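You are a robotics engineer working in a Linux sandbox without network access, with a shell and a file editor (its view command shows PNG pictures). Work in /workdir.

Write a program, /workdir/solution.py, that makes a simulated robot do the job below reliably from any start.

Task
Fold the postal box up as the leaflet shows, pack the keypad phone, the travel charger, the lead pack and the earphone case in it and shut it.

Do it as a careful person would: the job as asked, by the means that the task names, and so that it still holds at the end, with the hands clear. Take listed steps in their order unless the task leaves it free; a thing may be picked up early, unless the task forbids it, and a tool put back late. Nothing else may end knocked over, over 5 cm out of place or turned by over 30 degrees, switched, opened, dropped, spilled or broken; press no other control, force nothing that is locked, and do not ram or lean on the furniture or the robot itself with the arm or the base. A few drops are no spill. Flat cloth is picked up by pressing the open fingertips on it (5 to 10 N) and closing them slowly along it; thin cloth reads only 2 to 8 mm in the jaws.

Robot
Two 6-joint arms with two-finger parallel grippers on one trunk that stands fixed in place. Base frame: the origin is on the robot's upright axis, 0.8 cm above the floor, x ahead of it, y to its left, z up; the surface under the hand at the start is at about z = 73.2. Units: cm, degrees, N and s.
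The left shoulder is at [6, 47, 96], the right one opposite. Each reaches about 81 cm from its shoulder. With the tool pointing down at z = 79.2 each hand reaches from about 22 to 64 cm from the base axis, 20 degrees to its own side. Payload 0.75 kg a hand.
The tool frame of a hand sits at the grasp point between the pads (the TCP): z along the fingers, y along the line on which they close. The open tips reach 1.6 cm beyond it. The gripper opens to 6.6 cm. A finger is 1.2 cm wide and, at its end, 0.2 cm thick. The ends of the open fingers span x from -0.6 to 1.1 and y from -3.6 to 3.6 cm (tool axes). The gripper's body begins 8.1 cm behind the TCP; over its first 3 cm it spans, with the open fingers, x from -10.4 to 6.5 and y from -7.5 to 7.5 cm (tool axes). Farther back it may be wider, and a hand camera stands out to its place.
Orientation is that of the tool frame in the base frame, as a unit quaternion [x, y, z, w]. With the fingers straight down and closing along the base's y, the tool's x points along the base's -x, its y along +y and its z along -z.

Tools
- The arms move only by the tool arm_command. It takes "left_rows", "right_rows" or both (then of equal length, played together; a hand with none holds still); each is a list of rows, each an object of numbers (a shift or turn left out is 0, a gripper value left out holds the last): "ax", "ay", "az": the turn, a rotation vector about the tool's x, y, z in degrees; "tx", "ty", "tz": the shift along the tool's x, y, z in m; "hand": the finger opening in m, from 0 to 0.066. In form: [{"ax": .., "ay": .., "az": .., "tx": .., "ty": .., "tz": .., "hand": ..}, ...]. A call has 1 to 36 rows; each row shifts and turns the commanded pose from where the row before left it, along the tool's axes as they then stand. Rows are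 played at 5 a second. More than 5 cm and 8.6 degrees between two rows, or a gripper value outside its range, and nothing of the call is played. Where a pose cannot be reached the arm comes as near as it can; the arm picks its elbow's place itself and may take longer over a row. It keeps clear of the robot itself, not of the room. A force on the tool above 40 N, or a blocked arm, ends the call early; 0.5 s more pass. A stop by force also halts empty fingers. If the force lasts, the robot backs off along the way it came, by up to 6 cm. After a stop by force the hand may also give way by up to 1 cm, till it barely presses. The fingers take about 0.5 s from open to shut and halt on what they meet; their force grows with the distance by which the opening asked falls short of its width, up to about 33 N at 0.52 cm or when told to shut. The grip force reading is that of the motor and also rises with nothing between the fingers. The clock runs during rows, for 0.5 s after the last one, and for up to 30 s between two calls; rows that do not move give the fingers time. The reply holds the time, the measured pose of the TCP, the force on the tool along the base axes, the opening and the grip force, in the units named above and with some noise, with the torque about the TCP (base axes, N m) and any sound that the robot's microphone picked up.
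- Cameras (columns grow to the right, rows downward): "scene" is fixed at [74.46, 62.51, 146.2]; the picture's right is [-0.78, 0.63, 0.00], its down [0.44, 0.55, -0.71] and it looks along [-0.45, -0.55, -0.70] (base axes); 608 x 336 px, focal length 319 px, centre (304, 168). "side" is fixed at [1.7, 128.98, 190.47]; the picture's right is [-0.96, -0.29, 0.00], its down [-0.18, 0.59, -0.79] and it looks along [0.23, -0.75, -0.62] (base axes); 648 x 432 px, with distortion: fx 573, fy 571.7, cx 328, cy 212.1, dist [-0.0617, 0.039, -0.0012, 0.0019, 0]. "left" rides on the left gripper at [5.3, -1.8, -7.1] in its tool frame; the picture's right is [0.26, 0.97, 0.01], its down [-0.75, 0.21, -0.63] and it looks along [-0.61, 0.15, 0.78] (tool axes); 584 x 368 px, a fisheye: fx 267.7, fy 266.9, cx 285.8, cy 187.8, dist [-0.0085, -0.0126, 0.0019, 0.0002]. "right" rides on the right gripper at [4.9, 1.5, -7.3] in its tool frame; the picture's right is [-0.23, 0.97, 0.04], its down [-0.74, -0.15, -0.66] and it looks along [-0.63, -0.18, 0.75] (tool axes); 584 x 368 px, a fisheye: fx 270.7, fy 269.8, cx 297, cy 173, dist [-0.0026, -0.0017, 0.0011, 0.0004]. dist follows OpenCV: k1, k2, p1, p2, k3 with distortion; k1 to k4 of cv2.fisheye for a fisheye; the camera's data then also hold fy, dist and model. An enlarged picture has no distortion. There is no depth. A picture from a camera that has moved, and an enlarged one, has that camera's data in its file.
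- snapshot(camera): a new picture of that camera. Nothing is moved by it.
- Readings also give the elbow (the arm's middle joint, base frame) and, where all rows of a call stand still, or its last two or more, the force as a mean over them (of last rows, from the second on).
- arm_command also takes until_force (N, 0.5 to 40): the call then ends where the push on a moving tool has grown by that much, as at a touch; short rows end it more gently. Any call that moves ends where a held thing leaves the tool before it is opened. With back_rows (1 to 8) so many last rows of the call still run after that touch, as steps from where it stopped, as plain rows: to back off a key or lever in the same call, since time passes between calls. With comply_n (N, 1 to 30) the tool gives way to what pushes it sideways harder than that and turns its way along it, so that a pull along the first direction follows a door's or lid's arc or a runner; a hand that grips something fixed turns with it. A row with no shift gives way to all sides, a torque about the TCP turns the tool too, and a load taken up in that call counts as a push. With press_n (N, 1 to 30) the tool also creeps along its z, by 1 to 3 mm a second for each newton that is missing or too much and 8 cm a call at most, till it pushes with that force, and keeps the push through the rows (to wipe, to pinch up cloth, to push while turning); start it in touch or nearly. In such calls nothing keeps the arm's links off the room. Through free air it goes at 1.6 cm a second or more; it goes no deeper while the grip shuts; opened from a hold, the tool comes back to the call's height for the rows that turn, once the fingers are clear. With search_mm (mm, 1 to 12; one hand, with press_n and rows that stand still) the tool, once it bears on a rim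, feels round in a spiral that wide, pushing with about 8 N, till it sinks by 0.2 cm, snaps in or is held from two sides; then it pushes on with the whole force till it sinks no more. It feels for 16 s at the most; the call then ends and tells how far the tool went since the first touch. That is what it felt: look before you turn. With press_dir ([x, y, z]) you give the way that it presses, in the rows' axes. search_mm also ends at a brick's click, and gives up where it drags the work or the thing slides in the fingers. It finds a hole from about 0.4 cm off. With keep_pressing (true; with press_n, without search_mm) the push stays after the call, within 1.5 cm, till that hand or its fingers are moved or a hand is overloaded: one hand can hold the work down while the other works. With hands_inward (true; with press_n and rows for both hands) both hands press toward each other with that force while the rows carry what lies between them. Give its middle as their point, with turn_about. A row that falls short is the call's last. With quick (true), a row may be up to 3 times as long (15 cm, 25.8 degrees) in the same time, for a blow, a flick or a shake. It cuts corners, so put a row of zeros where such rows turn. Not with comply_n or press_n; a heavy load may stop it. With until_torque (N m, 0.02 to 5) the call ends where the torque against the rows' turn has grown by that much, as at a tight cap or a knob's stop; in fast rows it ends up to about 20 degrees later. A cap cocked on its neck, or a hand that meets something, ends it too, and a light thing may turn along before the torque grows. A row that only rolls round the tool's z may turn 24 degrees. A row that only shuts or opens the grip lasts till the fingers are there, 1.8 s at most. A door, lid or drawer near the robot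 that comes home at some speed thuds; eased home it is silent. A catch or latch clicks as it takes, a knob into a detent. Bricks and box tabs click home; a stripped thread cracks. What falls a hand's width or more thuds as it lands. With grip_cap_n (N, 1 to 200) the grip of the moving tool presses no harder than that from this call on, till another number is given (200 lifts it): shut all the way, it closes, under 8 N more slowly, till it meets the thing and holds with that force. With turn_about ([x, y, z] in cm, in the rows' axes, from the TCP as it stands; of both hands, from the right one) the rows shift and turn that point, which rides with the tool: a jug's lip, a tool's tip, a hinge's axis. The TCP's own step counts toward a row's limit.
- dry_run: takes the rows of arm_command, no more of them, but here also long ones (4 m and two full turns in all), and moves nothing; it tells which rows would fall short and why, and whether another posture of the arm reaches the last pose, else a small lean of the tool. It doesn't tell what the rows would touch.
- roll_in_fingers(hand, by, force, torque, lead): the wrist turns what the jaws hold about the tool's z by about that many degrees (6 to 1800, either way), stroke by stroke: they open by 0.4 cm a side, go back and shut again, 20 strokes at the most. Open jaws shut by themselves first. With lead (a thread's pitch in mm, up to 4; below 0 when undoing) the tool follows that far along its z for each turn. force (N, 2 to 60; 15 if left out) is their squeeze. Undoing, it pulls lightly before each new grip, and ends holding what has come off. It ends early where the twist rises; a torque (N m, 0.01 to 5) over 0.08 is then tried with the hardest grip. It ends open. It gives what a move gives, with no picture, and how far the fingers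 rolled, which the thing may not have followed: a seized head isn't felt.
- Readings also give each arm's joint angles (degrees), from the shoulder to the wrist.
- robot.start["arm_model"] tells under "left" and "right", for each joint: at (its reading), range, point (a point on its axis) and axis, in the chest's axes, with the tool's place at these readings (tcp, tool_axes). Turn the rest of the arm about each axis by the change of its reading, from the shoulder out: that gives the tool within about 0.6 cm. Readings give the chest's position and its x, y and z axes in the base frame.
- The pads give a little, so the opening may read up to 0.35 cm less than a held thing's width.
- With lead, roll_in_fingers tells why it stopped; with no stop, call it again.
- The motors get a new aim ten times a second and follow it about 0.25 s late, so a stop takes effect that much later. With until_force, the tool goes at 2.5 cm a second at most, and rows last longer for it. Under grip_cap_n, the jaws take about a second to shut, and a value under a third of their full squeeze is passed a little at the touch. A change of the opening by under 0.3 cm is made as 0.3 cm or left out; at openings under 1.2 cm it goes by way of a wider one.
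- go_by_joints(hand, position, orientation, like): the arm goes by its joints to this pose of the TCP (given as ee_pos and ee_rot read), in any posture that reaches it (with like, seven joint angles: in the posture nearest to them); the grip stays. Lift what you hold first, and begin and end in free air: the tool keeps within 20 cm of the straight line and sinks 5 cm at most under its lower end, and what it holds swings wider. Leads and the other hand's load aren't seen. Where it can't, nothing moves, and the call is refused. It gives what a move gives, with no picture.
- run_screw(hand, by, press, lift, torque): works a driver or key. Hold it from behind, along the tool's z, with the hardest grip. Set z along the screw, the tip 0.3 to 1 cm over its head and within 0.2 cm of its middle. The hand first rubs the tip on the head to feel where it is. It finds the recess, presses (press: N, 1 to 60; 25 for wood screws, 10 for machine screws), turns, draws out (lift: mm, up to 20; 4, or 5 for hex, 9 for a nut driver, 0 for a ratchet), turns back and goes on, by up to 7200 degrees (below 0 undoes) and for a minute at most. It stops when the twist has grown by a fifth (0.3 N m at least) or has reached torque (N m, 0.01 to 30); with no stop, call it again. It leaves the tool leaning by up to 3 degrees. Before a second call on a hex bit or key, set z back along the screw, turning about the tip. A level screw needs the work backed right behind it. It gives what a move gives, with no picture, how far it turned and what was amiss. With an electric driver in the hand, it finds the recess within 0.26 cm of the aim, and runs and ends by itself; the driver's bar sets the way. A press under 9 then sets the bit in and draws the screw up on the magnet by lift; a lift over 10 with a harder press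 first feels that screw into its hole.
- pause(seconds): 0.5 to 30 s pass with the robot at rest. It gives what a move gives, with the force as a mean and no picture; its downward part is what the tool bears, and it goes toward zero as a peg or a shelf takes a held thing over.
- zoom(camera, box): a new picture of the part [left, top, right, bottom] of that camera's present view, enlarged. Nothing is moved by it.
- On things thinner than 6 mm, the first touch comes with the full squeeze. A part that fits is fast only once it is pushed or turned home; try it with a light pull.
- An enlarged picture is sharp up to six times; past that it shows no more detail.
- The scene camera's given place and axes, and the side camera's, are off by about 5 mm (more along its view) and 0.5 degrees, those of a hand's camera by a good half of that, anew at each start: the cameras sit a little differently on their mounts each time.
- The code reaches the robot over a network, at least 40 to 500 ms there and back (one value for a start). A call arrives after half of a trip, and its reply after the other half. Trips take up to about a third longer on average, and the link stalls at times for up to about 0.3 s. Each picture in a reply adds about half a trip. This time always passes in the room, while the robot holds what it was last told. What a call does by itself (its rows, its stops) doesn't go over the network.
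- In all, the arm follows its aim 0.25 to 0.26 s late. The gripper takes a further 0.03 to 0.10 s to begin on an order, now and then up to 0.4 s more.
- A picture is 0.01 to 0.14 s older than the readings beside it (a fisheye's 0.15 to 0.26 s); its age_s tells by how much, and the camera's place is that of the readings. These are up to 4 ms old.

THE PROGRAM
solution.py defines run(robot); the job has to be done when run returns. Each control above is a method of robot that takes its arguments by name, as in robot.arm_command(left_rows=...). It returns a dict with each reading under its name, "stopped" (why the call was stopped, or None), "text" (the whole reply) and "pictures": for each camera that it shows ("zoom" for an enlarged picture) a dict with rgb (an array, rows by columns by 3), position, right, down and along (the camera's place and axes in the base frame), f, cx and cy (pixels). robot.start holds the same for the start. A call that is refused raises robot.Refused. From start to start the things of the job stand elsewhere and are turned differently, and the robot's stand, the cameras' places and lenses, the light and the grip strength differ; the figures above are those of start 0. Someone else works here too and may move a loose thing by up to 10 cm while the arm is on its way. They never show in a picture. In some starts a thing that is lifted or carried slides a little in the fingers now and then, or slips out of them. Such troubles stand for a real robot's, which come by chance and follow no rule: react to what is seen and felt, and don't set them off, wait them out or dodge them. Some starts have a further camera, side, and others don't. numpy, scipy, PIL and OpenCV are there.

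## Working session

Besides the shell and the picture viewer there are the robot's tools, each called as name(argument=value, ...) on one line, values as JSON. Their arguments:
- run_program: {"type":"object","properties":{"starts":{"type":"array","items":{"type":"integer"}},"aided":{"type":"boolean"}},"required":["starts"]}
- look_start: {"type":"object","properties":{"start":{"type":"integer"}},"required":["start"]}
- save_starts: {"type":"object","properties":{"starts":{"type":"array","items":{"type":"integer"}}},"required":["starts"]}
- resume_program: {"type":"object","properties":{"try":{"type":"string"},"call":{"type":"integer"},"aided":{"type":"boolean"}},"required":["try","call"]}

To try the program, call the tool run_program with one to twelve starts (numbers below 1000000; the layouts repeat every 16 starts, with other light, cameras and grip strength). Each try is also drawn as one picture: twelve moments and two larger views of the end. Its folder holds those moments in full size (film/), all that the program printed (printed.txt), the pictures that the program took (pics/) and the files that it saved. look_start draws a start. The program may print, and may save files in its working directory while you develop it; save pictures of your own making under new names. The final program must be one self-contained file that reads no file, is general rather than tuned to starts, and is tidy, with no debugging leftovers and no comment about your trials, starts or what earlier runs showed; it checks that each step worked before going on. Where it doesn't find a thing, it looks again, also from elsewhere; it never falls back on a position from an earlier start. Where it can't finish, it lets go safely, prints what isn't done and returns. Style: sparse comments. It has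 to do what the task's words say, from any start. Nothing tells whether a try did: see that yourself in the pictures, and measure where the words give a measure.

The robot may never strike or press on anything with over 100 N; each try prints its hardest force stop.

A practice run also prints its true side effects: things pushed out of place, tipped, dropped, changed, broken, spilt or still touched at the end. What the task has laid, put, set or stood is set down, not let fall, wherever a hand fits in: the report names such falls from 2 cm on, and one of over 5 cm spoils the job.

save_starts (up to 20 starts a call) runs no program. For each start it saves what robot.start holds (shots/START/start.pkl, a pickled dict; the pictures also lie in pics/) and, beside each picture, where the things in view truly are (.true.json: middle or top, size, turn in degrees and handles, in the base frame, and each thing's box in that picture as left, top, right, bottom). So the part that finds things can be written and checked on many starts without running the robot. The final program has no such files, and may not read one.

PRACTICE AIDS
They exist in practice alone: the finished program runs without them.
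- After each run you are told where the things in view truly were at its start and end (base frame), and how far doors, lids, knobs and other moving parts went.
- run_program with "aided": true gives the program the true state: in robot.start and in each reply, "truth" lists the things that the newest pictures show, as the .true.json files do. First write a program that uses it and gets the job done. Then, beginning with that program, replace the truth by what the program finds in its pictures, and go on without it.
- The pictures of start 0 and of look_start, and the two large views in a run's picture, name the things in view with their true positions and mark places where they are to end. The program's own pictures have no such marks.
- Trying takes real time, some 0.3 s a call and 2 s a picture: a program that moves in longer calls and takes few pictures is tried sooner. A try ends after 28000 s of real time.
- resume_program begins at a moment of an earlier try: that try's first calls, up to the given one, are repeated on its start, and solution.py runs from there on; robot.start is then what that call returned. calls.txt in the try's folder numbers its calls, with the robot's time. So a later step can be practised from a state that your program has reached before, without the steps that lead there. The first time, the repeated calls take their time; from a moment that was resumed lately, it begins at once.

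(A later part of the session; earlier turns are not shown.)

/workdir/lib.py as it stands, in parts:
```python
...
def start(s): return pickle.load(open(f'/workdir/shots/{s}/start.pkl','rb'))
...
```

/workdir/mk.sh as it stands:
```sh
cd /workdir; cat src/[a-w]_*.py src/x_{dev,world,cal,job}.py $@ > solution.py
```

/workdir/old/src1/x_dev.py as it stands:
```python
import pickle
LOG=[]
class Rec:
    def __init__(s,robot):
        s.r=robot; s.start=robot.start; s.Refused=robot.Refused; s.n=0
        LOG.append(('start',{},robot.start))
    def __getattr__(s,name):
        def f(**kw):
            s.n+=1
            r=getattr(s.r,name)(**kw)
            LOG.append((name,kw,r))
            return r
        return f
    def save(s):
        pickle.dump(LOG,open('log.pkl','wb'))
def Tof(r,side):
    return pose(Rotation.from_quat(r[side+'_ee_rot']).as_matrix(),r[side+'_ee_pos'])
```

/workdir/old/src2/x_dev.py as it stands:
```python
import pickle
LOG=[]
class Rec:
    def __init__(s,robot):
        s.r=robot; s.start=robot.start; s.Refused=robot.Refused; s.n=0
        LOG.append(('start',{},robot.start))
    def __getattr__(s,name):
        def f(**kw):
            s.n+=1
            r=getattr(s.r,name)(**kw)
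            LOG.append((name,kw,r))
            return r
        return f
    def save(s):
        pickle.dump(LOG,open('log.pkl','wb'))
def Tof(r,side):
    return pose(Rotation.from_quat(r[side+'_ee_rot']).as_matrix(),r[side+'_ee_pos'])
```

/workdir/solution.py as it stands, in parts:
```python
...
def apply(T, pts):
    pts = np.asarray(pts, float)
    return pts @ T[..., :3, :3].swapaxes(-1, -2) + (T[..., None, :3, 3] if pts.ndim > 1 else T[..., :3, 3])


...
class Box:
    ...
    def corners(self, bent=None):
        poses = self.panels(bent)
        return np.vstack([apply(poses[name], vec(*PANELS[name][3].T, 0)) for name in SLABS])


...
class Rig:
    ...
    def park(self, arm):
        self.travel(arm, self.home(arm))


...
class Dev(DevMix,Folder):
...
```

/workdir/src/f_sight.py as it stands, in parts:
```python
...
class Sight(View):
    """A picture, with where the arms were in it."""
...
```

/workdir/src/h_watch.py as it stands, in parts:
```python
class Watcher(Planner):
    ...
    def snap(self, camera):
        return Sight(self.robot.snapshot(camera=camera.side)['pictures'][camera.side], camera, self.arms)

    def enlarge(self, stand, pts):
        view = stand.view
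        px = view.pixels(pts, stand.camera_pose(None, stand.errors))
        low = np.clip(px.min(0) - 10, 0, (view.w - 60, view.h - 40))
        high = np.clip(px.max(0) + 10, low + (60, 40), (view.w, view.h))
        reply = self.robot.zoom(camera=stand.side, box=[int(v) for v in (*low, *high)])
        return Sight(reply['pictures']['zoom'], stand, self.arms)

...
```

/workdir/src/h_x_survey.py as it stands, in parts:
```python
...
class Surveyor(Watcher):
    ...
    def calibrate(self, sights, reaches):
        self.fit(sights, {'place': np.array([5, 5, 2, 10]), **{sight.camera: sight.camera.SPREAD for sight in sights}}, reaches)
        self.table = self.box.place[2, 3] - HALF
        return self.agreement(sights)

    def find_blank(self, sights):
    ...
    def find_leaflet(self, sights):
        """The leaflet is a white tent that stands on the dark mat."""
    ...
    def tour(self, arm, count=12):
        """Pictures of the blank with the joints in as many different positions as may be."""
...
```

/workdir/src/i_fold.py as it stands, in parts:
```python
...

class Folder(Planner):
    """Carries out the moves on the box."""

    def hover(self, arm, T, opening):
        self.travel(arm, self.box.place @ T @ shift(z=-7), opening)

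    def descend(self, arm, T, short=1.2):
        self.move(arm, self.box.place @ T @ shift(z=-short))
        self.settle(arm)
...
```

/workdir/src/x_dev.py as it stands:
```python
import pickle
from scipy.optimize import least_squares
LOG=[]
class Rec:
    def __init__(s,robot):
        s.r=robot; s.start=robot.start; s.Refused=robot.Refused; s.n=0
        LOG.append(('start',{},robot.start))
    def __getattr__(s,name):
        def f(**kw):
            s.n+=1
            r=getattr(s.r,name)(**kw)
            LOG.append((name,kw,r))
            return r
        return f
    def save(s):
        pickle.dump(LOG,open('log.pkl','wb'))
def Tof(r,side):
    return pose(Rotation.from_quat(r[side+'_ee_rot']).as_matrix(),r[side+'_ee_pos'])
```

```bash
cd /workdir && sed -i 's/class Folder(Planner)/class Folder(Surveyor)/' src/i_fold.py && cat > /tmp/m.py <<'E'
def main(robot):
    J=Dev(robot)
    S=[Sight(robot.start['pictures'][c.side],c,J.arms) for c in J.stands+J.arms]
    print(J.find_blank(S));J.find_leaflet(S)
    for a in J.arms: J.park(a)
    S+=[J.enlarge(c,apply(J.box.place,J.box.corners())) for c in J.stands]+[J.snap(c) for c in J.stands+J.arms]
    print(J.calibrate(S,(2,1,.6,.4)))
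    for a in J.arms: S+=J.tour(a)
    print(J.calibrate(S,(2.5,2,1.5,1,.6,.4,.25)))
E
LC_ALL=C ls src/[a-w]_*.py; bash mk.sh /tmp/m.py; grep -n "^class" solution.py | tr '\n' ' '
```

```text
src/a_base.py
src/b_kin.py
src/c_box.py
src/d_arm.py
src/e_rig.py
src/f_sight.py
src/g_moves.py
src/h_plan.py
src/h_watch.py
src/h_x_survey.py
src/i_fold.py
127:class Failed(Exception): 131:class View: 188:class Kinematics: 330:class Box: 388:class Arm: 491:class Rig: 653:class Stand: 666:class Sight(View): 773:class Press: 785:class Sweep: 839:class Hem(Sweep): 858:class Roll(Sweep): 885:class Lid(Sweep): 903:class Guide: 913:class Shut(Lid): 936:class Tuck: 961:class Carry: 977:class Planner(Rig): 1022:class Watcher(Planner): 1113:class Surveyor(Watcher): 1195:class Folder(Surveyor): 1350:class Rec: 1385:class _P(pickle.Pickler): 1388:class _U(pickle.Unpickler): 1390:class DevMix: 1410:class Dev(DevMix,Folder): 
```

run_program(starts=[1,4,8,10,12,6], aided=true)

```text
start 1: the program ran to its end; ended at 110 s after 59 calls; force stops 0; side effects: none; picture: runs/069_start1/film.png
truly, at the start (base frame, cm): postal box middle [44.1, -1.0, 75.1], turned -172.0 degrees; keypad phone middle [52.5, -42.3, 75.7], turned -91.0 degrees; postal box inside top [44.2, -1.2, 75.2], turned -172.0 degrees; travel charger middle [38.2, 28.1, 76.0], turned 116.0 degrees; lead pack middle [28.1, 26.5, 75.9], turned -83.0 degrees; earphone case middle [67.6, -35.5, 75.9], turned -66.0 degrees; postal box right front ear middle [29.2, 8.3, 75.1], turned to -0.0 degrees (shut 90.0, open 0.0); postal box front wall middle [42.7, 10.0, 75.1], turned to -0.0 degrees (shut 90.0, open 0.0); postal box right back ear middle [32.2, -13.8, 75.1], turned to 0.0 degrees (shut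 90.0, open 0.0); postal box wall top middle [42.3, 12.8, 75.1], turned to -0.0 degrees (shut 90.0, open 0.0); postal box inner wall middle [41.9, 15.5, 75.1], turned to -0.0 degrees (shut 90.0, open 0.0); postal box right side middle [30.7, -2.8, 75.1], turned to 0.0 degrees (shut 90.0, open 0.0); postal box right lid wing middle [34.6, -24.5, 75.1], turned to 0.0 degrees (shut 90.0, open 0.0); postal box back wall middle [45.6, -12.0, 75.1], turned to -0.0 degrees (shut 90.0, open 0.0); postal box lid middle [47.1, -22.5, 75.1], turned to 0.0 degrees (shut 90.0, open 0.0); postal box left front ear middle [56.1, 12.0, 75.1], turned to -0.0 degrees (shut 90.0, open 0.0)
truly, at the end (base frame, cm): postal box middle [44.1, -1.0, 75.1], turned -172.0 degrees; keypad phone middle [52.5, -42.3, 75.7], turned -91.0 degrees; postal box inside top [44.2, -1.2, 75.2], turned -172.0 degrees; travel charger middle [38.2, 28.1, 76.0], turned 116.0 degrees; lead pack middle [28.1, 26.5, 75.9], turned -83.0 degrees; earphone case middle [67.6, -35.5, 75.9], turned -66.0 degrees; postal box right lid wing middle [34.6, -24.5, 75.1], turned to 0.0 degrees (shut 90.0, open 0.0); postal box lid flap middle [48.4, -32.6, 75.1], turned to 0.0 degrees (shut 90.0, open 0.0); postal box lid middle [47.1, -22.5, 75.1], turned to 0.0 degrees (shut 90.0, open 0.0); postal box right back ear middle [32.2, -13.8, 75.1], turned to 0.0 degrees (shut 90.0, open 0.0); postal box inner wall middle [41.9, 15.5, 75.1], turned to -0.0 degrees (shut 90.0, open 0.0); postal box wall top middle [42.3, 12.8, 75.1], turned to -0.0 degrees (shut 90.0, open 0.0); postal box back wall middle [45.6, -12.0, 75.1], turned to -0.0 degrees (shut 90.0, open 0.0); postal box right front ear middle [29.2, 8.3, 75.1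], turned to -0.0 degrees (shut 90.0, open 0.0); postal box front wall middle [42.7, 10.0, 75.1], turned to -0.0 degrees (shut 90.0, open 0.0); postal box left lid wing middle [59.6, -21.2, 75.1], turned to 0.0 degrees (shut 90.0, open 0.0)
truly, parts that move: postal box right front ear turns from 90 (shut) to 0 (open) degrees: -0 at the start, -0 to -0 on the way, -0 at the end; postal box front wall turns from 90 (shut) to 0 (open) degrees: -0 at the start, -0 to -0 on the way, -0 at the end; postal box right back ear turns from 90 (shut) to 0 (open) degrees: 0 at the start, 0 to 0 on the way, 0 at the end; postal box wall top turns from 90 (shut) to 0 (open) degrees: -0 at the start, -0 to -0 on the way, -0 at the end; postal box inner wall turns from 90 (shut) to 0 (open) degrees: -0 at the start, -0 to -0 on the way, -0 at the end; postal box right side turns from 90 (shut) to 0 (open) degrees: 0 at the start, 0 to 0 on the way, 0 at the end; postal box right lid wing turns from 90 (shut) to 0 (open) degrees: 0 at the start, 0 to 0 on the way, 0 at the end; postal box back wall turns from 90 (shut) to 0 (open) degrees: -0 at the start, -0 to -0 on the way, -0 at the end

start 4: the program ran to its end; ended at 113 s after 60 calls; force stops 0; side effects: none; picture: runs/069_start4/film.png
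truly, at the start (base frame, cm): postal box middle [31.4, -5.3, 74.6], turned 155.0 degrees; keypad phone middle [34.4, 35.5, 75.2], turned 55.0 degrees; postal box inside top [31.3, -5.4, 74.7], turned 155.0 degrees; travel charger middle [45.7, -45.8, 75.5], turned 134.0 degrees; lead pack middle [48.8, -36.0, 75.5], turned 154.0 degrees; earphone case middle [48.8, 23.0, 75.5], turned -8.0 degrees; postal box left back ear middle [39.0, -21.0, 74.6], turned to 0.0 degrees (shut 90.0, open 0.0); postal box left lid wing middle [33.5, -30.6, 74.6], turned to 0.0 degrees (shut 90.0, open 0.0); postal box back wall middle [26.7, -15.3, 74.6], turned to -0.0 degrees (shut 90.0, open 0.0); postal box left side middle [43.7, -11.0, 74.6], turned to 0.0 degrees (shut 90.0, open 0.0); postal box lid middle [22.2, -25.0, 74.6], turned to -0.0 degrees (shut 90.0, open 0.0); postal box right front ear middle [23.8, 10.7, 74.6], turned to -0.0 degrees (shut 90.0, open 0.0); postal box front wall middle [36.1, 4.8, 74.6], turned to -0.0 degrees (shut 90.0, open 0.0); postal box wall top middle [37.2, 7.4, 74.6], turned to -0.0 degrees (shut 90.0, open 0.0); postal box right side middle [19.0, 0.5, 74.6], turned to 0.0 degrees (shut 90.0, open 0.0); postal box inner wall middle [38.4, 9.8, 74.6], turned to -0.0 degrees (shut 90.0, open 0.0)
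truly, at the end (base frame, cm): postal box middle [31.4, -5.3, 74.6], turned 155.0 degrees; keypad phone middle [34.4, 35.5, 75.2], turned 55.0 degrees; postal box inside top [31.3, -5.4, 74.7], turned 155.0 degrees; travel charger middle [45.7, -45.8, 75.5], turned 134.0 degrees; lead pack middle [48.8, -36.0, 75.5], turned 154.0 degrees; earphone case middle [48.8, 23.0, 75.5], turned -8.0 degrees; postal box left lid wing middle [33.5, -30.6, 74.6], turned to 0.0 degrees (shut 90.0, open 0.0); postal box lid flap middle [18.0, -34.2, 74.6], turned to 0.0 degrees (shut 90.0, open 0.0); postal box lid middle [22.2, -25.0, 74.6], turned to -0.0 degrees (shut 90.0, open 0.0); postal box left back ear middle [39.0, -21.0, 74.6], turned to 0.0 degrees (shut 90.0, open 0.0); postal box back wall middle [26.7, -15.3, 74.6], turned to -0.0 degrees (shut 90.0, open 0.0); postal box right front ear middle [23.8, 10.7, 74.6], turned to -0.0 degrees (shut 90.0, open 0.0); postal box inner wall middle [38.4, 9.8, 74.6], turned to -0.0 degrees (shut 90.0, open 0.0); postal box left side middle [43.7, -11.0, 74.6], turned to 0.0 degrees (shut 90.0, open 0.0); postal box wall top middle [37.2, 7.4, 74.6], turned to -0.0 degrees (shut 90.0, open 0.0); postal box right back ear middle [14.4, -9.6, 74.6], turned to 0.0 degrees (shut 90.0, open 0.0)
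truly, parts that move: postal box left back ear turns from 90 (shut) to 0 (open) degrees: 0 at the start, 0 to 0 on the way, 0 at the end; postal box left lid wing turns from 90 (shut) to 0 (open) degrees: 0 at the start, 0 to 0 on the way, 0 at the end; postal box back wall turns from 90 (shut) to 0 (open) degrees: -0 at the start, -0 to -0 on the way, -0 at the end; postal box left side turns from 90 (shut) to 0 (open) degrees: 0 at the start, 0 to 0 on the way, 0 at the end; postal box lid turns from 90 (shut) to 0 (open) degrees: -0 at the start, -0 to -0 on the way, -0 at the end; postal box right front ear turns from 90 (shut) to 0 (open) degrees: -0 at the start, -0 to -0 on the way, -0 at the end; postal box front wall turns from 90 (shut) to 0 (open) degrees: -0 at the start, -0 to -0 on the way, -0 at the end; postal box wall top turns from 90 (shut) to 0 (open) degrees: -0 at the start, -0 to -0 on the way, -0 at the end

start 8: the program ran to its end; ended at 116 s after 60 calls; force stops 0; side effects: none; picture: runs/069_start8/film.png
truly, at the start (base frame, cm): postal box middle [45.3, -1.3, 74.0], turned 169.0 degrees; keypad phone middle [45.4, 33.3, 74.7], turned -114.0 degrees; postal box inside top [45.3, -1.5, 74.1], turned 169.0 degrees; travel charger middle [44.2, -48.2, 75.0], turned 9.0 degrees; lead pack middle [31.8, -44.2, 74.9], turned -13.0 degrees; earphone case middle [62.4, 26.5, 74.9], turned 24.0 degrees; postal box lid middle [41.2, -22.6, 74.0], turned to 0.0 degrees (shut 90.0, open 0.0); postal box back wall middle [43.2, -12.2, 74.0], turned to -0.0 degrees (shut 90.0, open 0.0); postal box right lid wing middle [28.7, -20.5, 74.0], turned to 0.0 degrees (shut 90.0, open 0.0); postal box right back ear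 middle [29.9, -9.6, 74.0], turned to 0.0 degrees (shut 90.0, open 0.0); postal box lid flap middle [39.2, -32.6, 74.0], turned to 0.0 degrees (shut 90.0, open 0.0); postal box right front ear middle [34.1, 12.3, 74.0], turned to -0.0 degrees (shut 90.0, open 0.0); postal box left lid wing middle [53.5, -25.4, 74.0], turned to 0.0 degrees (shut 90.0, open 0.0); postal box left back ear middle [56.6, -14.8, 74.0], turned to 0.0 degrees (shut 90.0, open 0.0); postal box right side middle [31.9, 1.3, 74.0], turned to 0.0 degrees (shut 90.0, open 0.0); postal box front wall middle [47.4, 9.6, 74.0], turned to -0.0 degrees (shut 90.0, open 0.0)
truly, at the end (base frame, cm): postal box middle [45.3, -1.3, 74.0], turned 169.0 degrees; keypad phone middle [45.4, 33.3, 74.7], turned -114.0 degrees; postal box inside top [45.3, -1.5, 74.1], turned 169.0 degrees; travel charger middle [44.2, -48.2, 75.0], turned 9.0 degrees; lead pack middle [31.8, -44.2, 74.9], turned -13.0 degrees; earphone case middle [62.4, 26.5, 74.9], turned 24.0 degrees; postal box lid flap middle [39.2, -32.6, 74.0], turned to 0.0 degrees (shut 90.0, open 0.0); postal box right lid wing middle [28.7, -20.5, 74.0], turned to 0.0 degrees (shut 90.0, open 0.0); postal box lid middle [41.2, -22.6, 74.0], turned to 0.0 degrees (shut 90.0, open 0.0); postal box right front ear middle [34.1, 12.3, 74.0], turned to -0.0 degrees (shut 90.0, open 0.0); postal box left lid wing middle [53.5, -25.4, 74.0], turned to 0.0 degrees (shut 90.0, open 0.0); postal box back wall middle [43.2, -12.2, 74.0], turned to -0.0 degrees (shut 90.0, open 0.0); postal box inner wall middle [48.5, 15.0, 74.0], turned to -0.0 degrees (shut 90.0, open 0.0); postal box right back ear middle [29.9, -9.6, 74.0], turned to 0.0 degrees (shut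 90.0, open 0.0); postal box wall top middle [48.0, 12.4, 74.0], turned to -0.0 degrees (shut 90.0, open 0.0); postal box front wall middle [47.4, 9.6, 74.0], turned to -0.0 degrees (shut 90.0, open 0.0)
truly, parts that move: postal box lid turns from 90 (shut) to 0 (open) degrees: 0 at the start, 0 to 0 on the way, 0 at the end; postal box back wall turns from 90 (shut) to 0 (open) degrees: -0 at the start, -0 to -0 on the way, -0 at the end; postal box right lid wing turns from 90 (shut) to 0 (open) degrees: 0 at the start, 0 to 0 on the way, 0 at the end; postal box right back ear turns from 90 (shut) to 0 (open) degrees: 0 at the start, 0 to 0 on the way, 0 at the end; postal box lid flap turns from 90 (shut) to 0 (open) degrees: 0 at the start, 0 to 0 on the way, 0 at the end; postal box right front ear turns from 90 (shut) to 0 (open) degrees: -0 at the start, -0 to -0 on the way, -0 at the end; postal box left lid wing turns from 90 (shut) to 0 (open) degrees: 0 at the start, 0 to 0 on the way, 0 at the end; postal box left back ear turns from 90 (shut) to 0 (open) degrees: 0 at the start, 0 to 0 on the way, 0 at the end

start 10: the program ran to its end; ended at 130 s after 60 calls; force stops 0; side effects: none; picture: runs/069_start10/film.png
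truly, at the start (base frame, cm): postal box middle [41.3, 9.3, 73.8], turned -175.0 degrees; keypad phone middle [30.0, 34.4, 74.4], turned 60.0 degrees; postal box inside top [41.3, 9.1, 73.9], turned -175.0 degrees; travel charger middle [53.8, -35.7, 74.7], turned 140.0 degrees; lead pack middle [40.4, -37.0, 74.7], turned 15.0 degrees; earphone case middle [43.9, 41.1, 74.7], turned -177.0 degrees; postal box right lid wing middle [30.5, -13.7, 73.8], turned to 0.0 degrees (shut 90.0, open 0.0); postal box lid middle [43.0, -12.4, 73.8], turned to 0.0 degrees (shut 90.0, open 0.0); postal box right back ear middle [28.6, -2.9, 73.8], turned to 0.0 degrees (shut 90.0, open 0.0); postal box back wall middle [42.2, -1.8, 73.8], turned to -0.0 degrees (shut 90.0, open 0.0); postal box lid flap middle [43.9, -22.5, 73.8], turned to 0.0 degrees (shut 90.0, open 0.0); postal box right front ear middle [26.8, 19.4, 73.8], turned to -0.0 degrees (shut 90.0, open 0.0); postal box front wall middle [40.4, 20.4, 73.8], turned to -0.0 degrees (shut 90.0, open 0.0); postal box right side middle [27.7, 8.2, 73.8], turned to 0.0 degrees (shut 90.0, open 0.0); postal box wall top middle [40.1, 23.1, 73.8], turned to -0.0 degrees (shut 90.0, open 0.0); postal box inner wall middle [39.9, 25.9, 73.8], turned to -0.0 degrees (shut 90.0, open 0.0)
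truly, at the end (base frame, cm): postal box middle [41.3, 9.3, 73.8], turned -175.0 degrees; keypad phone middle [30.0, 34.4, 74.4], turned 60.0 degrees; postal box inside top [41.3, 9.1, 73.9], turned -175.0 degrees; travel charger middle [53.8, -35.7, 74.7], turned 140.0 degrees; lead pack middle [40.4, -37.0, 74.7], turned 15.0 degrees; earphone case middle [43.9, 41.1, 74.7], turned -177.0 degrees; postal box inner wall middle [39.9, 25.9, 73.8], turned to -0.0 degrees (shut 90.0, open 0.0); postal box wall top middle [40.1, 23.1, 73.8], turned to -0.0 degrees (shut 90.0, open 0.0); postal box lid flap middle [43.9, -22.5, 73.8], turned to 0.0 degrees (shut 90.0, open 0.0); postal box front wall middle [40.4, 20.4, 73.8], turned to -0.0 degrees (shut 90.0, open 0.0); postal box right front ear middle [26.8, 19.4, 73.8], turned to -0.0 degrees (shut 90.0, open 0.0); postal box right lid wing middle [30.5, -13.7, 73.8], turned to 0.0 degrees (shut 90.0, open 0.0); postal box lid middle [43.0, -12.4, 73.8], turned to 0.0 degrees (shut 90.0, open 0.0); postal box left front ear middle [53.9, 21.6, 73.8], turned to -0.0 degrees (shut 90.0, open 0.0); postal box right side middle [27.7, 8.2, 73.8], turned to 0.0 degrees (shut 90.0, open 0.0); postal box right back ear middle [28.6, -2.9, 73.8], turned to 0.0 degrees (shut 90.0, open 0.0)
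truly, parts that move: postal box right lid wing turns from 90 (shut) to 0 (open) degrees: 0 at the start, 0 to 0 on the way, 0 at the end; postal box lid turns from 90 (shut) to 0 (open) degrees: 0 at the start, 0 to 0 on the way, 0 at the end; postal box right back ear turns from 90 (shut) to 0 (open) degrees: 0 at the start, 0 to 0 on the way, 0 at the end; postal box back wall turns from 90 (shut) to 0 (open) degrees: -0 at the start, -0 to -0 on the way, -0 at the end; postal box lid flap turns from 90 (shut) to 0 (open) degrees: 0 at the start, 0 to 0 on the way, 0 at the end; postal box right front ear turns from 90 (shut) to 0 (open) degrees: -0 at the start, -0 to -0 on the way, -0 at the end; postal box front wall turns from 90 (shut) to 0 (open) degrees: -0 at the start, -0 to -0 on the way, -0 at the end; postal box right side turns from 90 (shut) to 0 (open) degrees: 0 at the start, 0 to 0 on the way, 0 at the end

start 12: the program ran to its end; ended at 116 s after 61 calls; force stops 0; side effects: none; picture: runs/069_start12/film.png
truly, at the start (base frame, cm): postal box middle [42.2, -2.1, 73.6], turned -176.0 degrees; keypad phone middle [43.6, 25.2, 74.2], turned 86.0 degrees; postal box inside top [42.2, -2.2, 73.7], turned -176.0 degrees; travel charger middle [47.7, -45.6, 74.5], turned 55.0 degrees; lead pack middle [63.3, 21.8, 74.5], turned -115.0 degrees; earphone case middle [59.1, -34.2, 74.4], turned -70.0 degrees; postal box lid middle [43.5, -23.7, 73.6], turned to 0.0 degrees (shut 90.0, open 0.0); postal box right lid wing middle [31.0, -24.8, 73.6], turned to 0.0 degrees (shut 90.0, open 0.0); postal box back wall middle [42.9, -13.2, 73.6], turned to -0.0 degrees (shut 90.0, open 0.0); postal box lid flap middle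 [44.2, -33.9, 73.6], turned to 0.0 degrees (shut 90.0, open 0.0); postal box right back ear middle [29.3, -13.9, 73.6], turned to 0.0 degrees (shut 90.0, open 0.0); postal box left lid wing middle [56.1, -23.3, 73.6], turned to 0.0 degrees (shut 90.0, open 0.0); postal box left back ear middle [56.5, -12.3, 73.6], turned to 0.0 degrees (shut 90.0, open 0.0); postal box right side middle [28.6, -2.9, 73.6], turned to 0.0 degrees (shut 90.0, open 0.0); postal box right front ear middle [27.9, 8.3, 73.6], turned to -0.0 degrees (shut 90.0, open 0.0); postal box wall top middle [41.3, 11.8, 73.6], turned to -0.0 degrees (shut 90.0, open 0.0)
truly, at the end (base frame, cm): postal box middle [42.2, -2.1, 73.6], turned -176.0 degrees; keypad phone middle [43.6, 25.2, 74.2], turned 86.0 degrees; postal box inside top [42.2, -2.2, 73.7], turned -176.0 degrees; travel charger middle [47.7, -45.6, 74.5], turned 55.0 degrees; lead pack middle [63.3, 21.8, 74.5], turned -115.0 degrees; earphone case middle [59.1, -34.2, 74.4], turned -70.0 degrees; postal box right lid wing middle [31.0, -24.8, 73.6], turned to 0.0 degrees (shut 90.0, open 0.0); postal box lid flap middle [44.2, -33.9, 73.6], turned to 0.0 degrees (shut 90.0, open 0.0); postal box lid middle [43.5, -23.7, 73.6], turned to 0.0 degrees (shut 90.0, open 0.0); postal box right back ear middle [29.3, -13.9, 73.6], turned to 0.0 degrees (shut 90.0, open 0.0); postal box inner wall middle [41.2, 14.6, 73.6], turned to -0.0 degrees (shut 90.0, open 0.0); postal box back wall middle [42.9, -13.2, 73.6], turned to -0.0 degrees (shut 90.0, open 0.0); postal box wall top middle [41.3, 11.8, 73.6], turned to -0.0 degrees (shut 90.0, open 0.0); postal box left lid wing middle [56.1, -23.3, 73.6], turned to 0.0 degrees (shut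 90.0, open 0.0); postal box right front ear middle [27.9, 8.3, 73.6], turned to -0.0 degrees (shut 90.0, open 0.0); postal box front wall middle [41.5, 9.1, 73.6], turned to -0.0 degrees (shut 90.0, open 0.0)
truly, parts that move: postal box lid turns from 90 (shut) to 0 (open) degrees: 0 at the start, 0 to 0 on the way, 0 at the end; postal box right lid wing turns from 90 (shut) to 0 (open) degrees: 0 at the start, 0 to 0 on the way, 0 at the end; postal box back wall turns from 90 (shut) to 0 (open) degrees: -0 at the start, -0 to -0 on the way, -0 at the end; postal box lid flap turns from 90 (shut) to 0 (open) degrees: 0 at the start, 0 to 0 on the way, 0 at the end; postal box right back ear turns from 90 (shut) to 0 (open) degrees: 0 at the start, 0 to 0 on the way, 0 at the end; postal box left lid wing turns from 90 (shut) to 0 (open) degrees: 0 at the start, 0 to 0 on the way, 0 at the end; postal box left back ear turns from 90 (shut) to 0 (open) degrees: 0 at the start, 0 to 0 on the way, 0 at the end; postal box right side turns from 90 (shut) to 0 (open) degrees: 0 at the start, 0 to 0 on the way, 0 at the end

start 6: the program ran to its end; ended at 119 s after 60 calls; force stops 0; side effects: none; picture: runs/069_start6/film.png
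truly, at the start (base frame, cm): postal box middle [42.6, 4.8, 75.0], turned -170.0 degrees; keypad phone middle [28.9, 32.0, 75.7], turned 128.0 degrees; postal box inside top [42.6, 4.6, 75.1], turned -170.0 degrees; travel charger middle [50.0, 32.9, 75.8], turned 174.0 degrees; lead pack middle [46.4, -41.3, 75.8], turned -123.0 degrees; earphone case middle [38.7, -36.0, 75.8], turned -59.0 degrees; postal box right front ear middle [27.2, 13.6, 75.0], turned to -0.0 degrees (shut 90.0, open 0.0); postal box right lid wing middle [33.9, -19.1, 75.0], turned to 0.0 degrees (shut 90.0, open 0.0); postal box right side middle [29.1, 2.5, 75.0], turned to 0.0 degrees (shut 90.0, open 0.0); postal box right back ear middle [31.0, -8.4, 75.0], turned to 0.0 degrees (shut 90.0, open 0.0); postal box front wall middle [40.7, 15.7, 75.0], turned to -0.0 degrees (shut 90.0, open 0.0); postal box wall top middle [40.2, 18.5, 75.0], turned to -0.0 degrees (shut 90.0, open 0.0); postal box lid middle [46.2, -16.6, 75.0], turned to 0.0 degrees (shut 90.0, open 0.0); postal box inner wall middle [39.7, 21.2, 75.0], turned to -0.0 degrees (shut 90.0, open 0.0); postal box back wall middle [44.4, -6.2, 75.0], turned to -0.0 degrees (shut 90.0, open 0.0); postal box lid flap middle [48.0, -26.6, 75.0], turned to 0.0 degrees (shut 90.0, open 0.0)
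truly, at the end (base frame, cm): postal box middle [42.6, 4.8, 75.0], turned -170.0 degrees; keypad phone middle [28.9, 32.0, 75.7], turned 128.0 degrees; postal box inside top [42.6, 4.6, 75.1], turned -170.0 degrees; travel charger middle [50.0, 32.9, 75.8], turned 174.0 degrees; lead pack middle [46.4, -41.3, 75.8], turned -123.0 degrees; earphone case middle [38.7, -36.0, 75.8], turned -59.0 degrees; postal box inner wall middle [39.7, 21.2, 75.0], turned to -0.0 degrees (shut 90.0, open 0.0); postal box right lid wing middle [33.9, -19.1, 75.0], turned to 0.0 degrees (shut 90.0, open 0.0); postal box lid flap middle [48.0, -26.6, 75.0], turned to 0.0 degrees (shut 90.0, open 0.0); postal box wall top middle [40.2, 18.5, 75.0], turned to -0.0 degrees (shut 90.0, open 0.0); postal box front wall middle [40.7, 15.7, 75.0], turned to -0.0 degrees (shut 90.0, open 0.0); postal box right front ear middle [27.2, 13.6, 75.0], turned to -0.0 degrees (shut 90.0, open 0.0); postal box lid middle [46.2, -16.6, 75.0], turned to 0.0 degrees (shut 90.0, open 0.0); postal box right back ear middle [31.0, -8.4, 75.0], turned to 0.0 degrees (shut 90.0, open 0.0); postal box left front ear middle [54.1, 18.2, 75.0], turned to -0.0 degrees (shut 90.0, open 0.0); postal box back wall middle [44.4, -6.2, 75.0], turned to -0.0 degrees (shut 90.0, open 0.0)
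truly, parts that move: postal box right front ear turns from 90 (shut) to 0 (open) degrees: -0 at the start, -0 to -0 on the way, -0 at the end; postal box right lid wing turns from 90 (shut) to 0 (open) degrees: 0 at the start, 0 to 0 on the way, 0 at the end; postal box right side turns from 90 (shut) to 0 (open) degrees: 0 at the start, 0 to 0 on the way, 0 at the end; postal box right back ear turns from 90 (shut) to 0 (open) degrees: 0 at the start, 0 to 0 on the way, 0 at the end; postal box front wall turns from 90 (shut) to 0 (open) degrees: -0 at the start, -0 to -0 on the way, -0 at the end; postal box wall top turns from 90 (shut) to 0 (open) degrees: -0 at the start, -0 to -0 on the way, -0 at the end; postal box lid turns from 90 (shut) to 0 (open) degrees: 0 at the start, 0 to 0 on the way, 0 at the end; postal box inner wall turns from 90 (shut) to 0 (open) degrees: -0 at the start, -0 to -0 on the way, -0 at the end
```

```bash
cd /workdir; tail -n 5 runs/068*/dev.txt runs/068*/printed.txt
```

```text
tail: cannot open 'runs/068*/dev.txt' for reading: No such file or directory
tail: cannot open 'runs/068*/printed.txt' for reading: No such file or directory
```

```bash
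cd /workdir; ls; wc -l src/*; cat mk.sh; cat lib.py; cat /tmp/m.py
```

```text
boxposes.json
ed.py
fake.py
geo.py
lg.py
lib.py
mk.sh
mont.py
old
pics
runs
shots
solution.py
src
start0
  186 src/a_base.py
   53 src/b_kin.py
  114 src/c_box.py
  132 src/d_arm.py
  162 src/e_rig.py
   94 src/f_sight.py
  233 src/g_moves.py
   45 src/h_plan.py
   88 src/h_watch.py
   82 src/h_x_survey.py
  157 src/i_fold.py
    1 src/x_cal.py
   18 src/x_dev.py
   71 src/x_job.py
   12 src/x_world.py
 1448 total
cd /workdir; cat src/[a-w]_*.py src/x_{dev,world,cal,job}.py $@ > solution.py
import glob,json,pickle,sys,time,os
for _f in sorted(glob.glob('/workdir/src/[a-w]_*.py'))+['/workdir/src/x_dev.py']: exec(compile(open(_f).read(),_f,'exec'))
np.set_printoptions(precision=2,suppress=True,linewidth=200)
STARTS=sorted(int(d.split('/')[-1]) for d in glob.glob('/workdir/shots/*'))
def start(s): return pickle.load(open(f'/workdir/shots/{s}/start.pkl','rb'))
def truth(s):
    D={}
    for f in glob.glob(f'/workdir/shots/{s}/pics/000_*.true.json'):
        T=json.load(open(f));D.update({t['name']:t for t in (T if isinstance(T,list) else T['things'])})
    return D
def sheet(ims,cols,out='/tmp/o.png',scale=1):
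    H=max(i.shape[0] for i in ims);W=max(i.shape[1] for i in ims);M=np.zeros((H*-(-len(ims)//cols),W*cols,3),np.uint8)
    for k,i in enumerate(ims):
        i=np.clip(i,0,255).astype(np.uint8);i=i if i.ndim==3 else i[...,None]
        M[H*(k//cols):H*(k//cols)+i.shape[0],W*(k%cols):W*(k%cols)+i.shape[1]]=i
    cv2.imwrite(out,cv2.resize(M,None,fx=scale,fy=scale,interpolation=cv2.INTER_AREA if scale<1 else cv2.INTER_NEAREST)[...,::-1])
def overlay(J,S,reach=.3):
    ims=[]
    for s in S:
        im=np.clip(s.colour*1.3,0,255).astype(np.uint8);im[s.open<.5]//=2
        for m in J.matches([s],reach):
            for p,f in zip(m.px,m.found): cv2.circle(im,tuple(np.int32(p*16)),12,(0,255,0) if f else (255,0,0),-1,cv2.LINE_AA,4)
        ims.append(im)
    return ims
def main(robot):
    J=Dev(robot)
    S=[Sight(robot.start['pictures'][c.side],c,J.arms) for c in J.stands+J.arms]
    print(J.find_blank(S));J.find_leaflet(S)
    for a in J.arms: J.park(a)
    S+=[J.enlarge(c,apply(J.box.place,J.box.corners())) for c in J.stands]+[J.snap(c) for c in J.stands+J.arms]
    print(J.calibrate(S,(2,1,.6,.4)))
    for a in J.arms: S+=J.tour(a)
    print(J.calibrate(S,(2.5,2,1.5,1,.6,.4,.25)))
```

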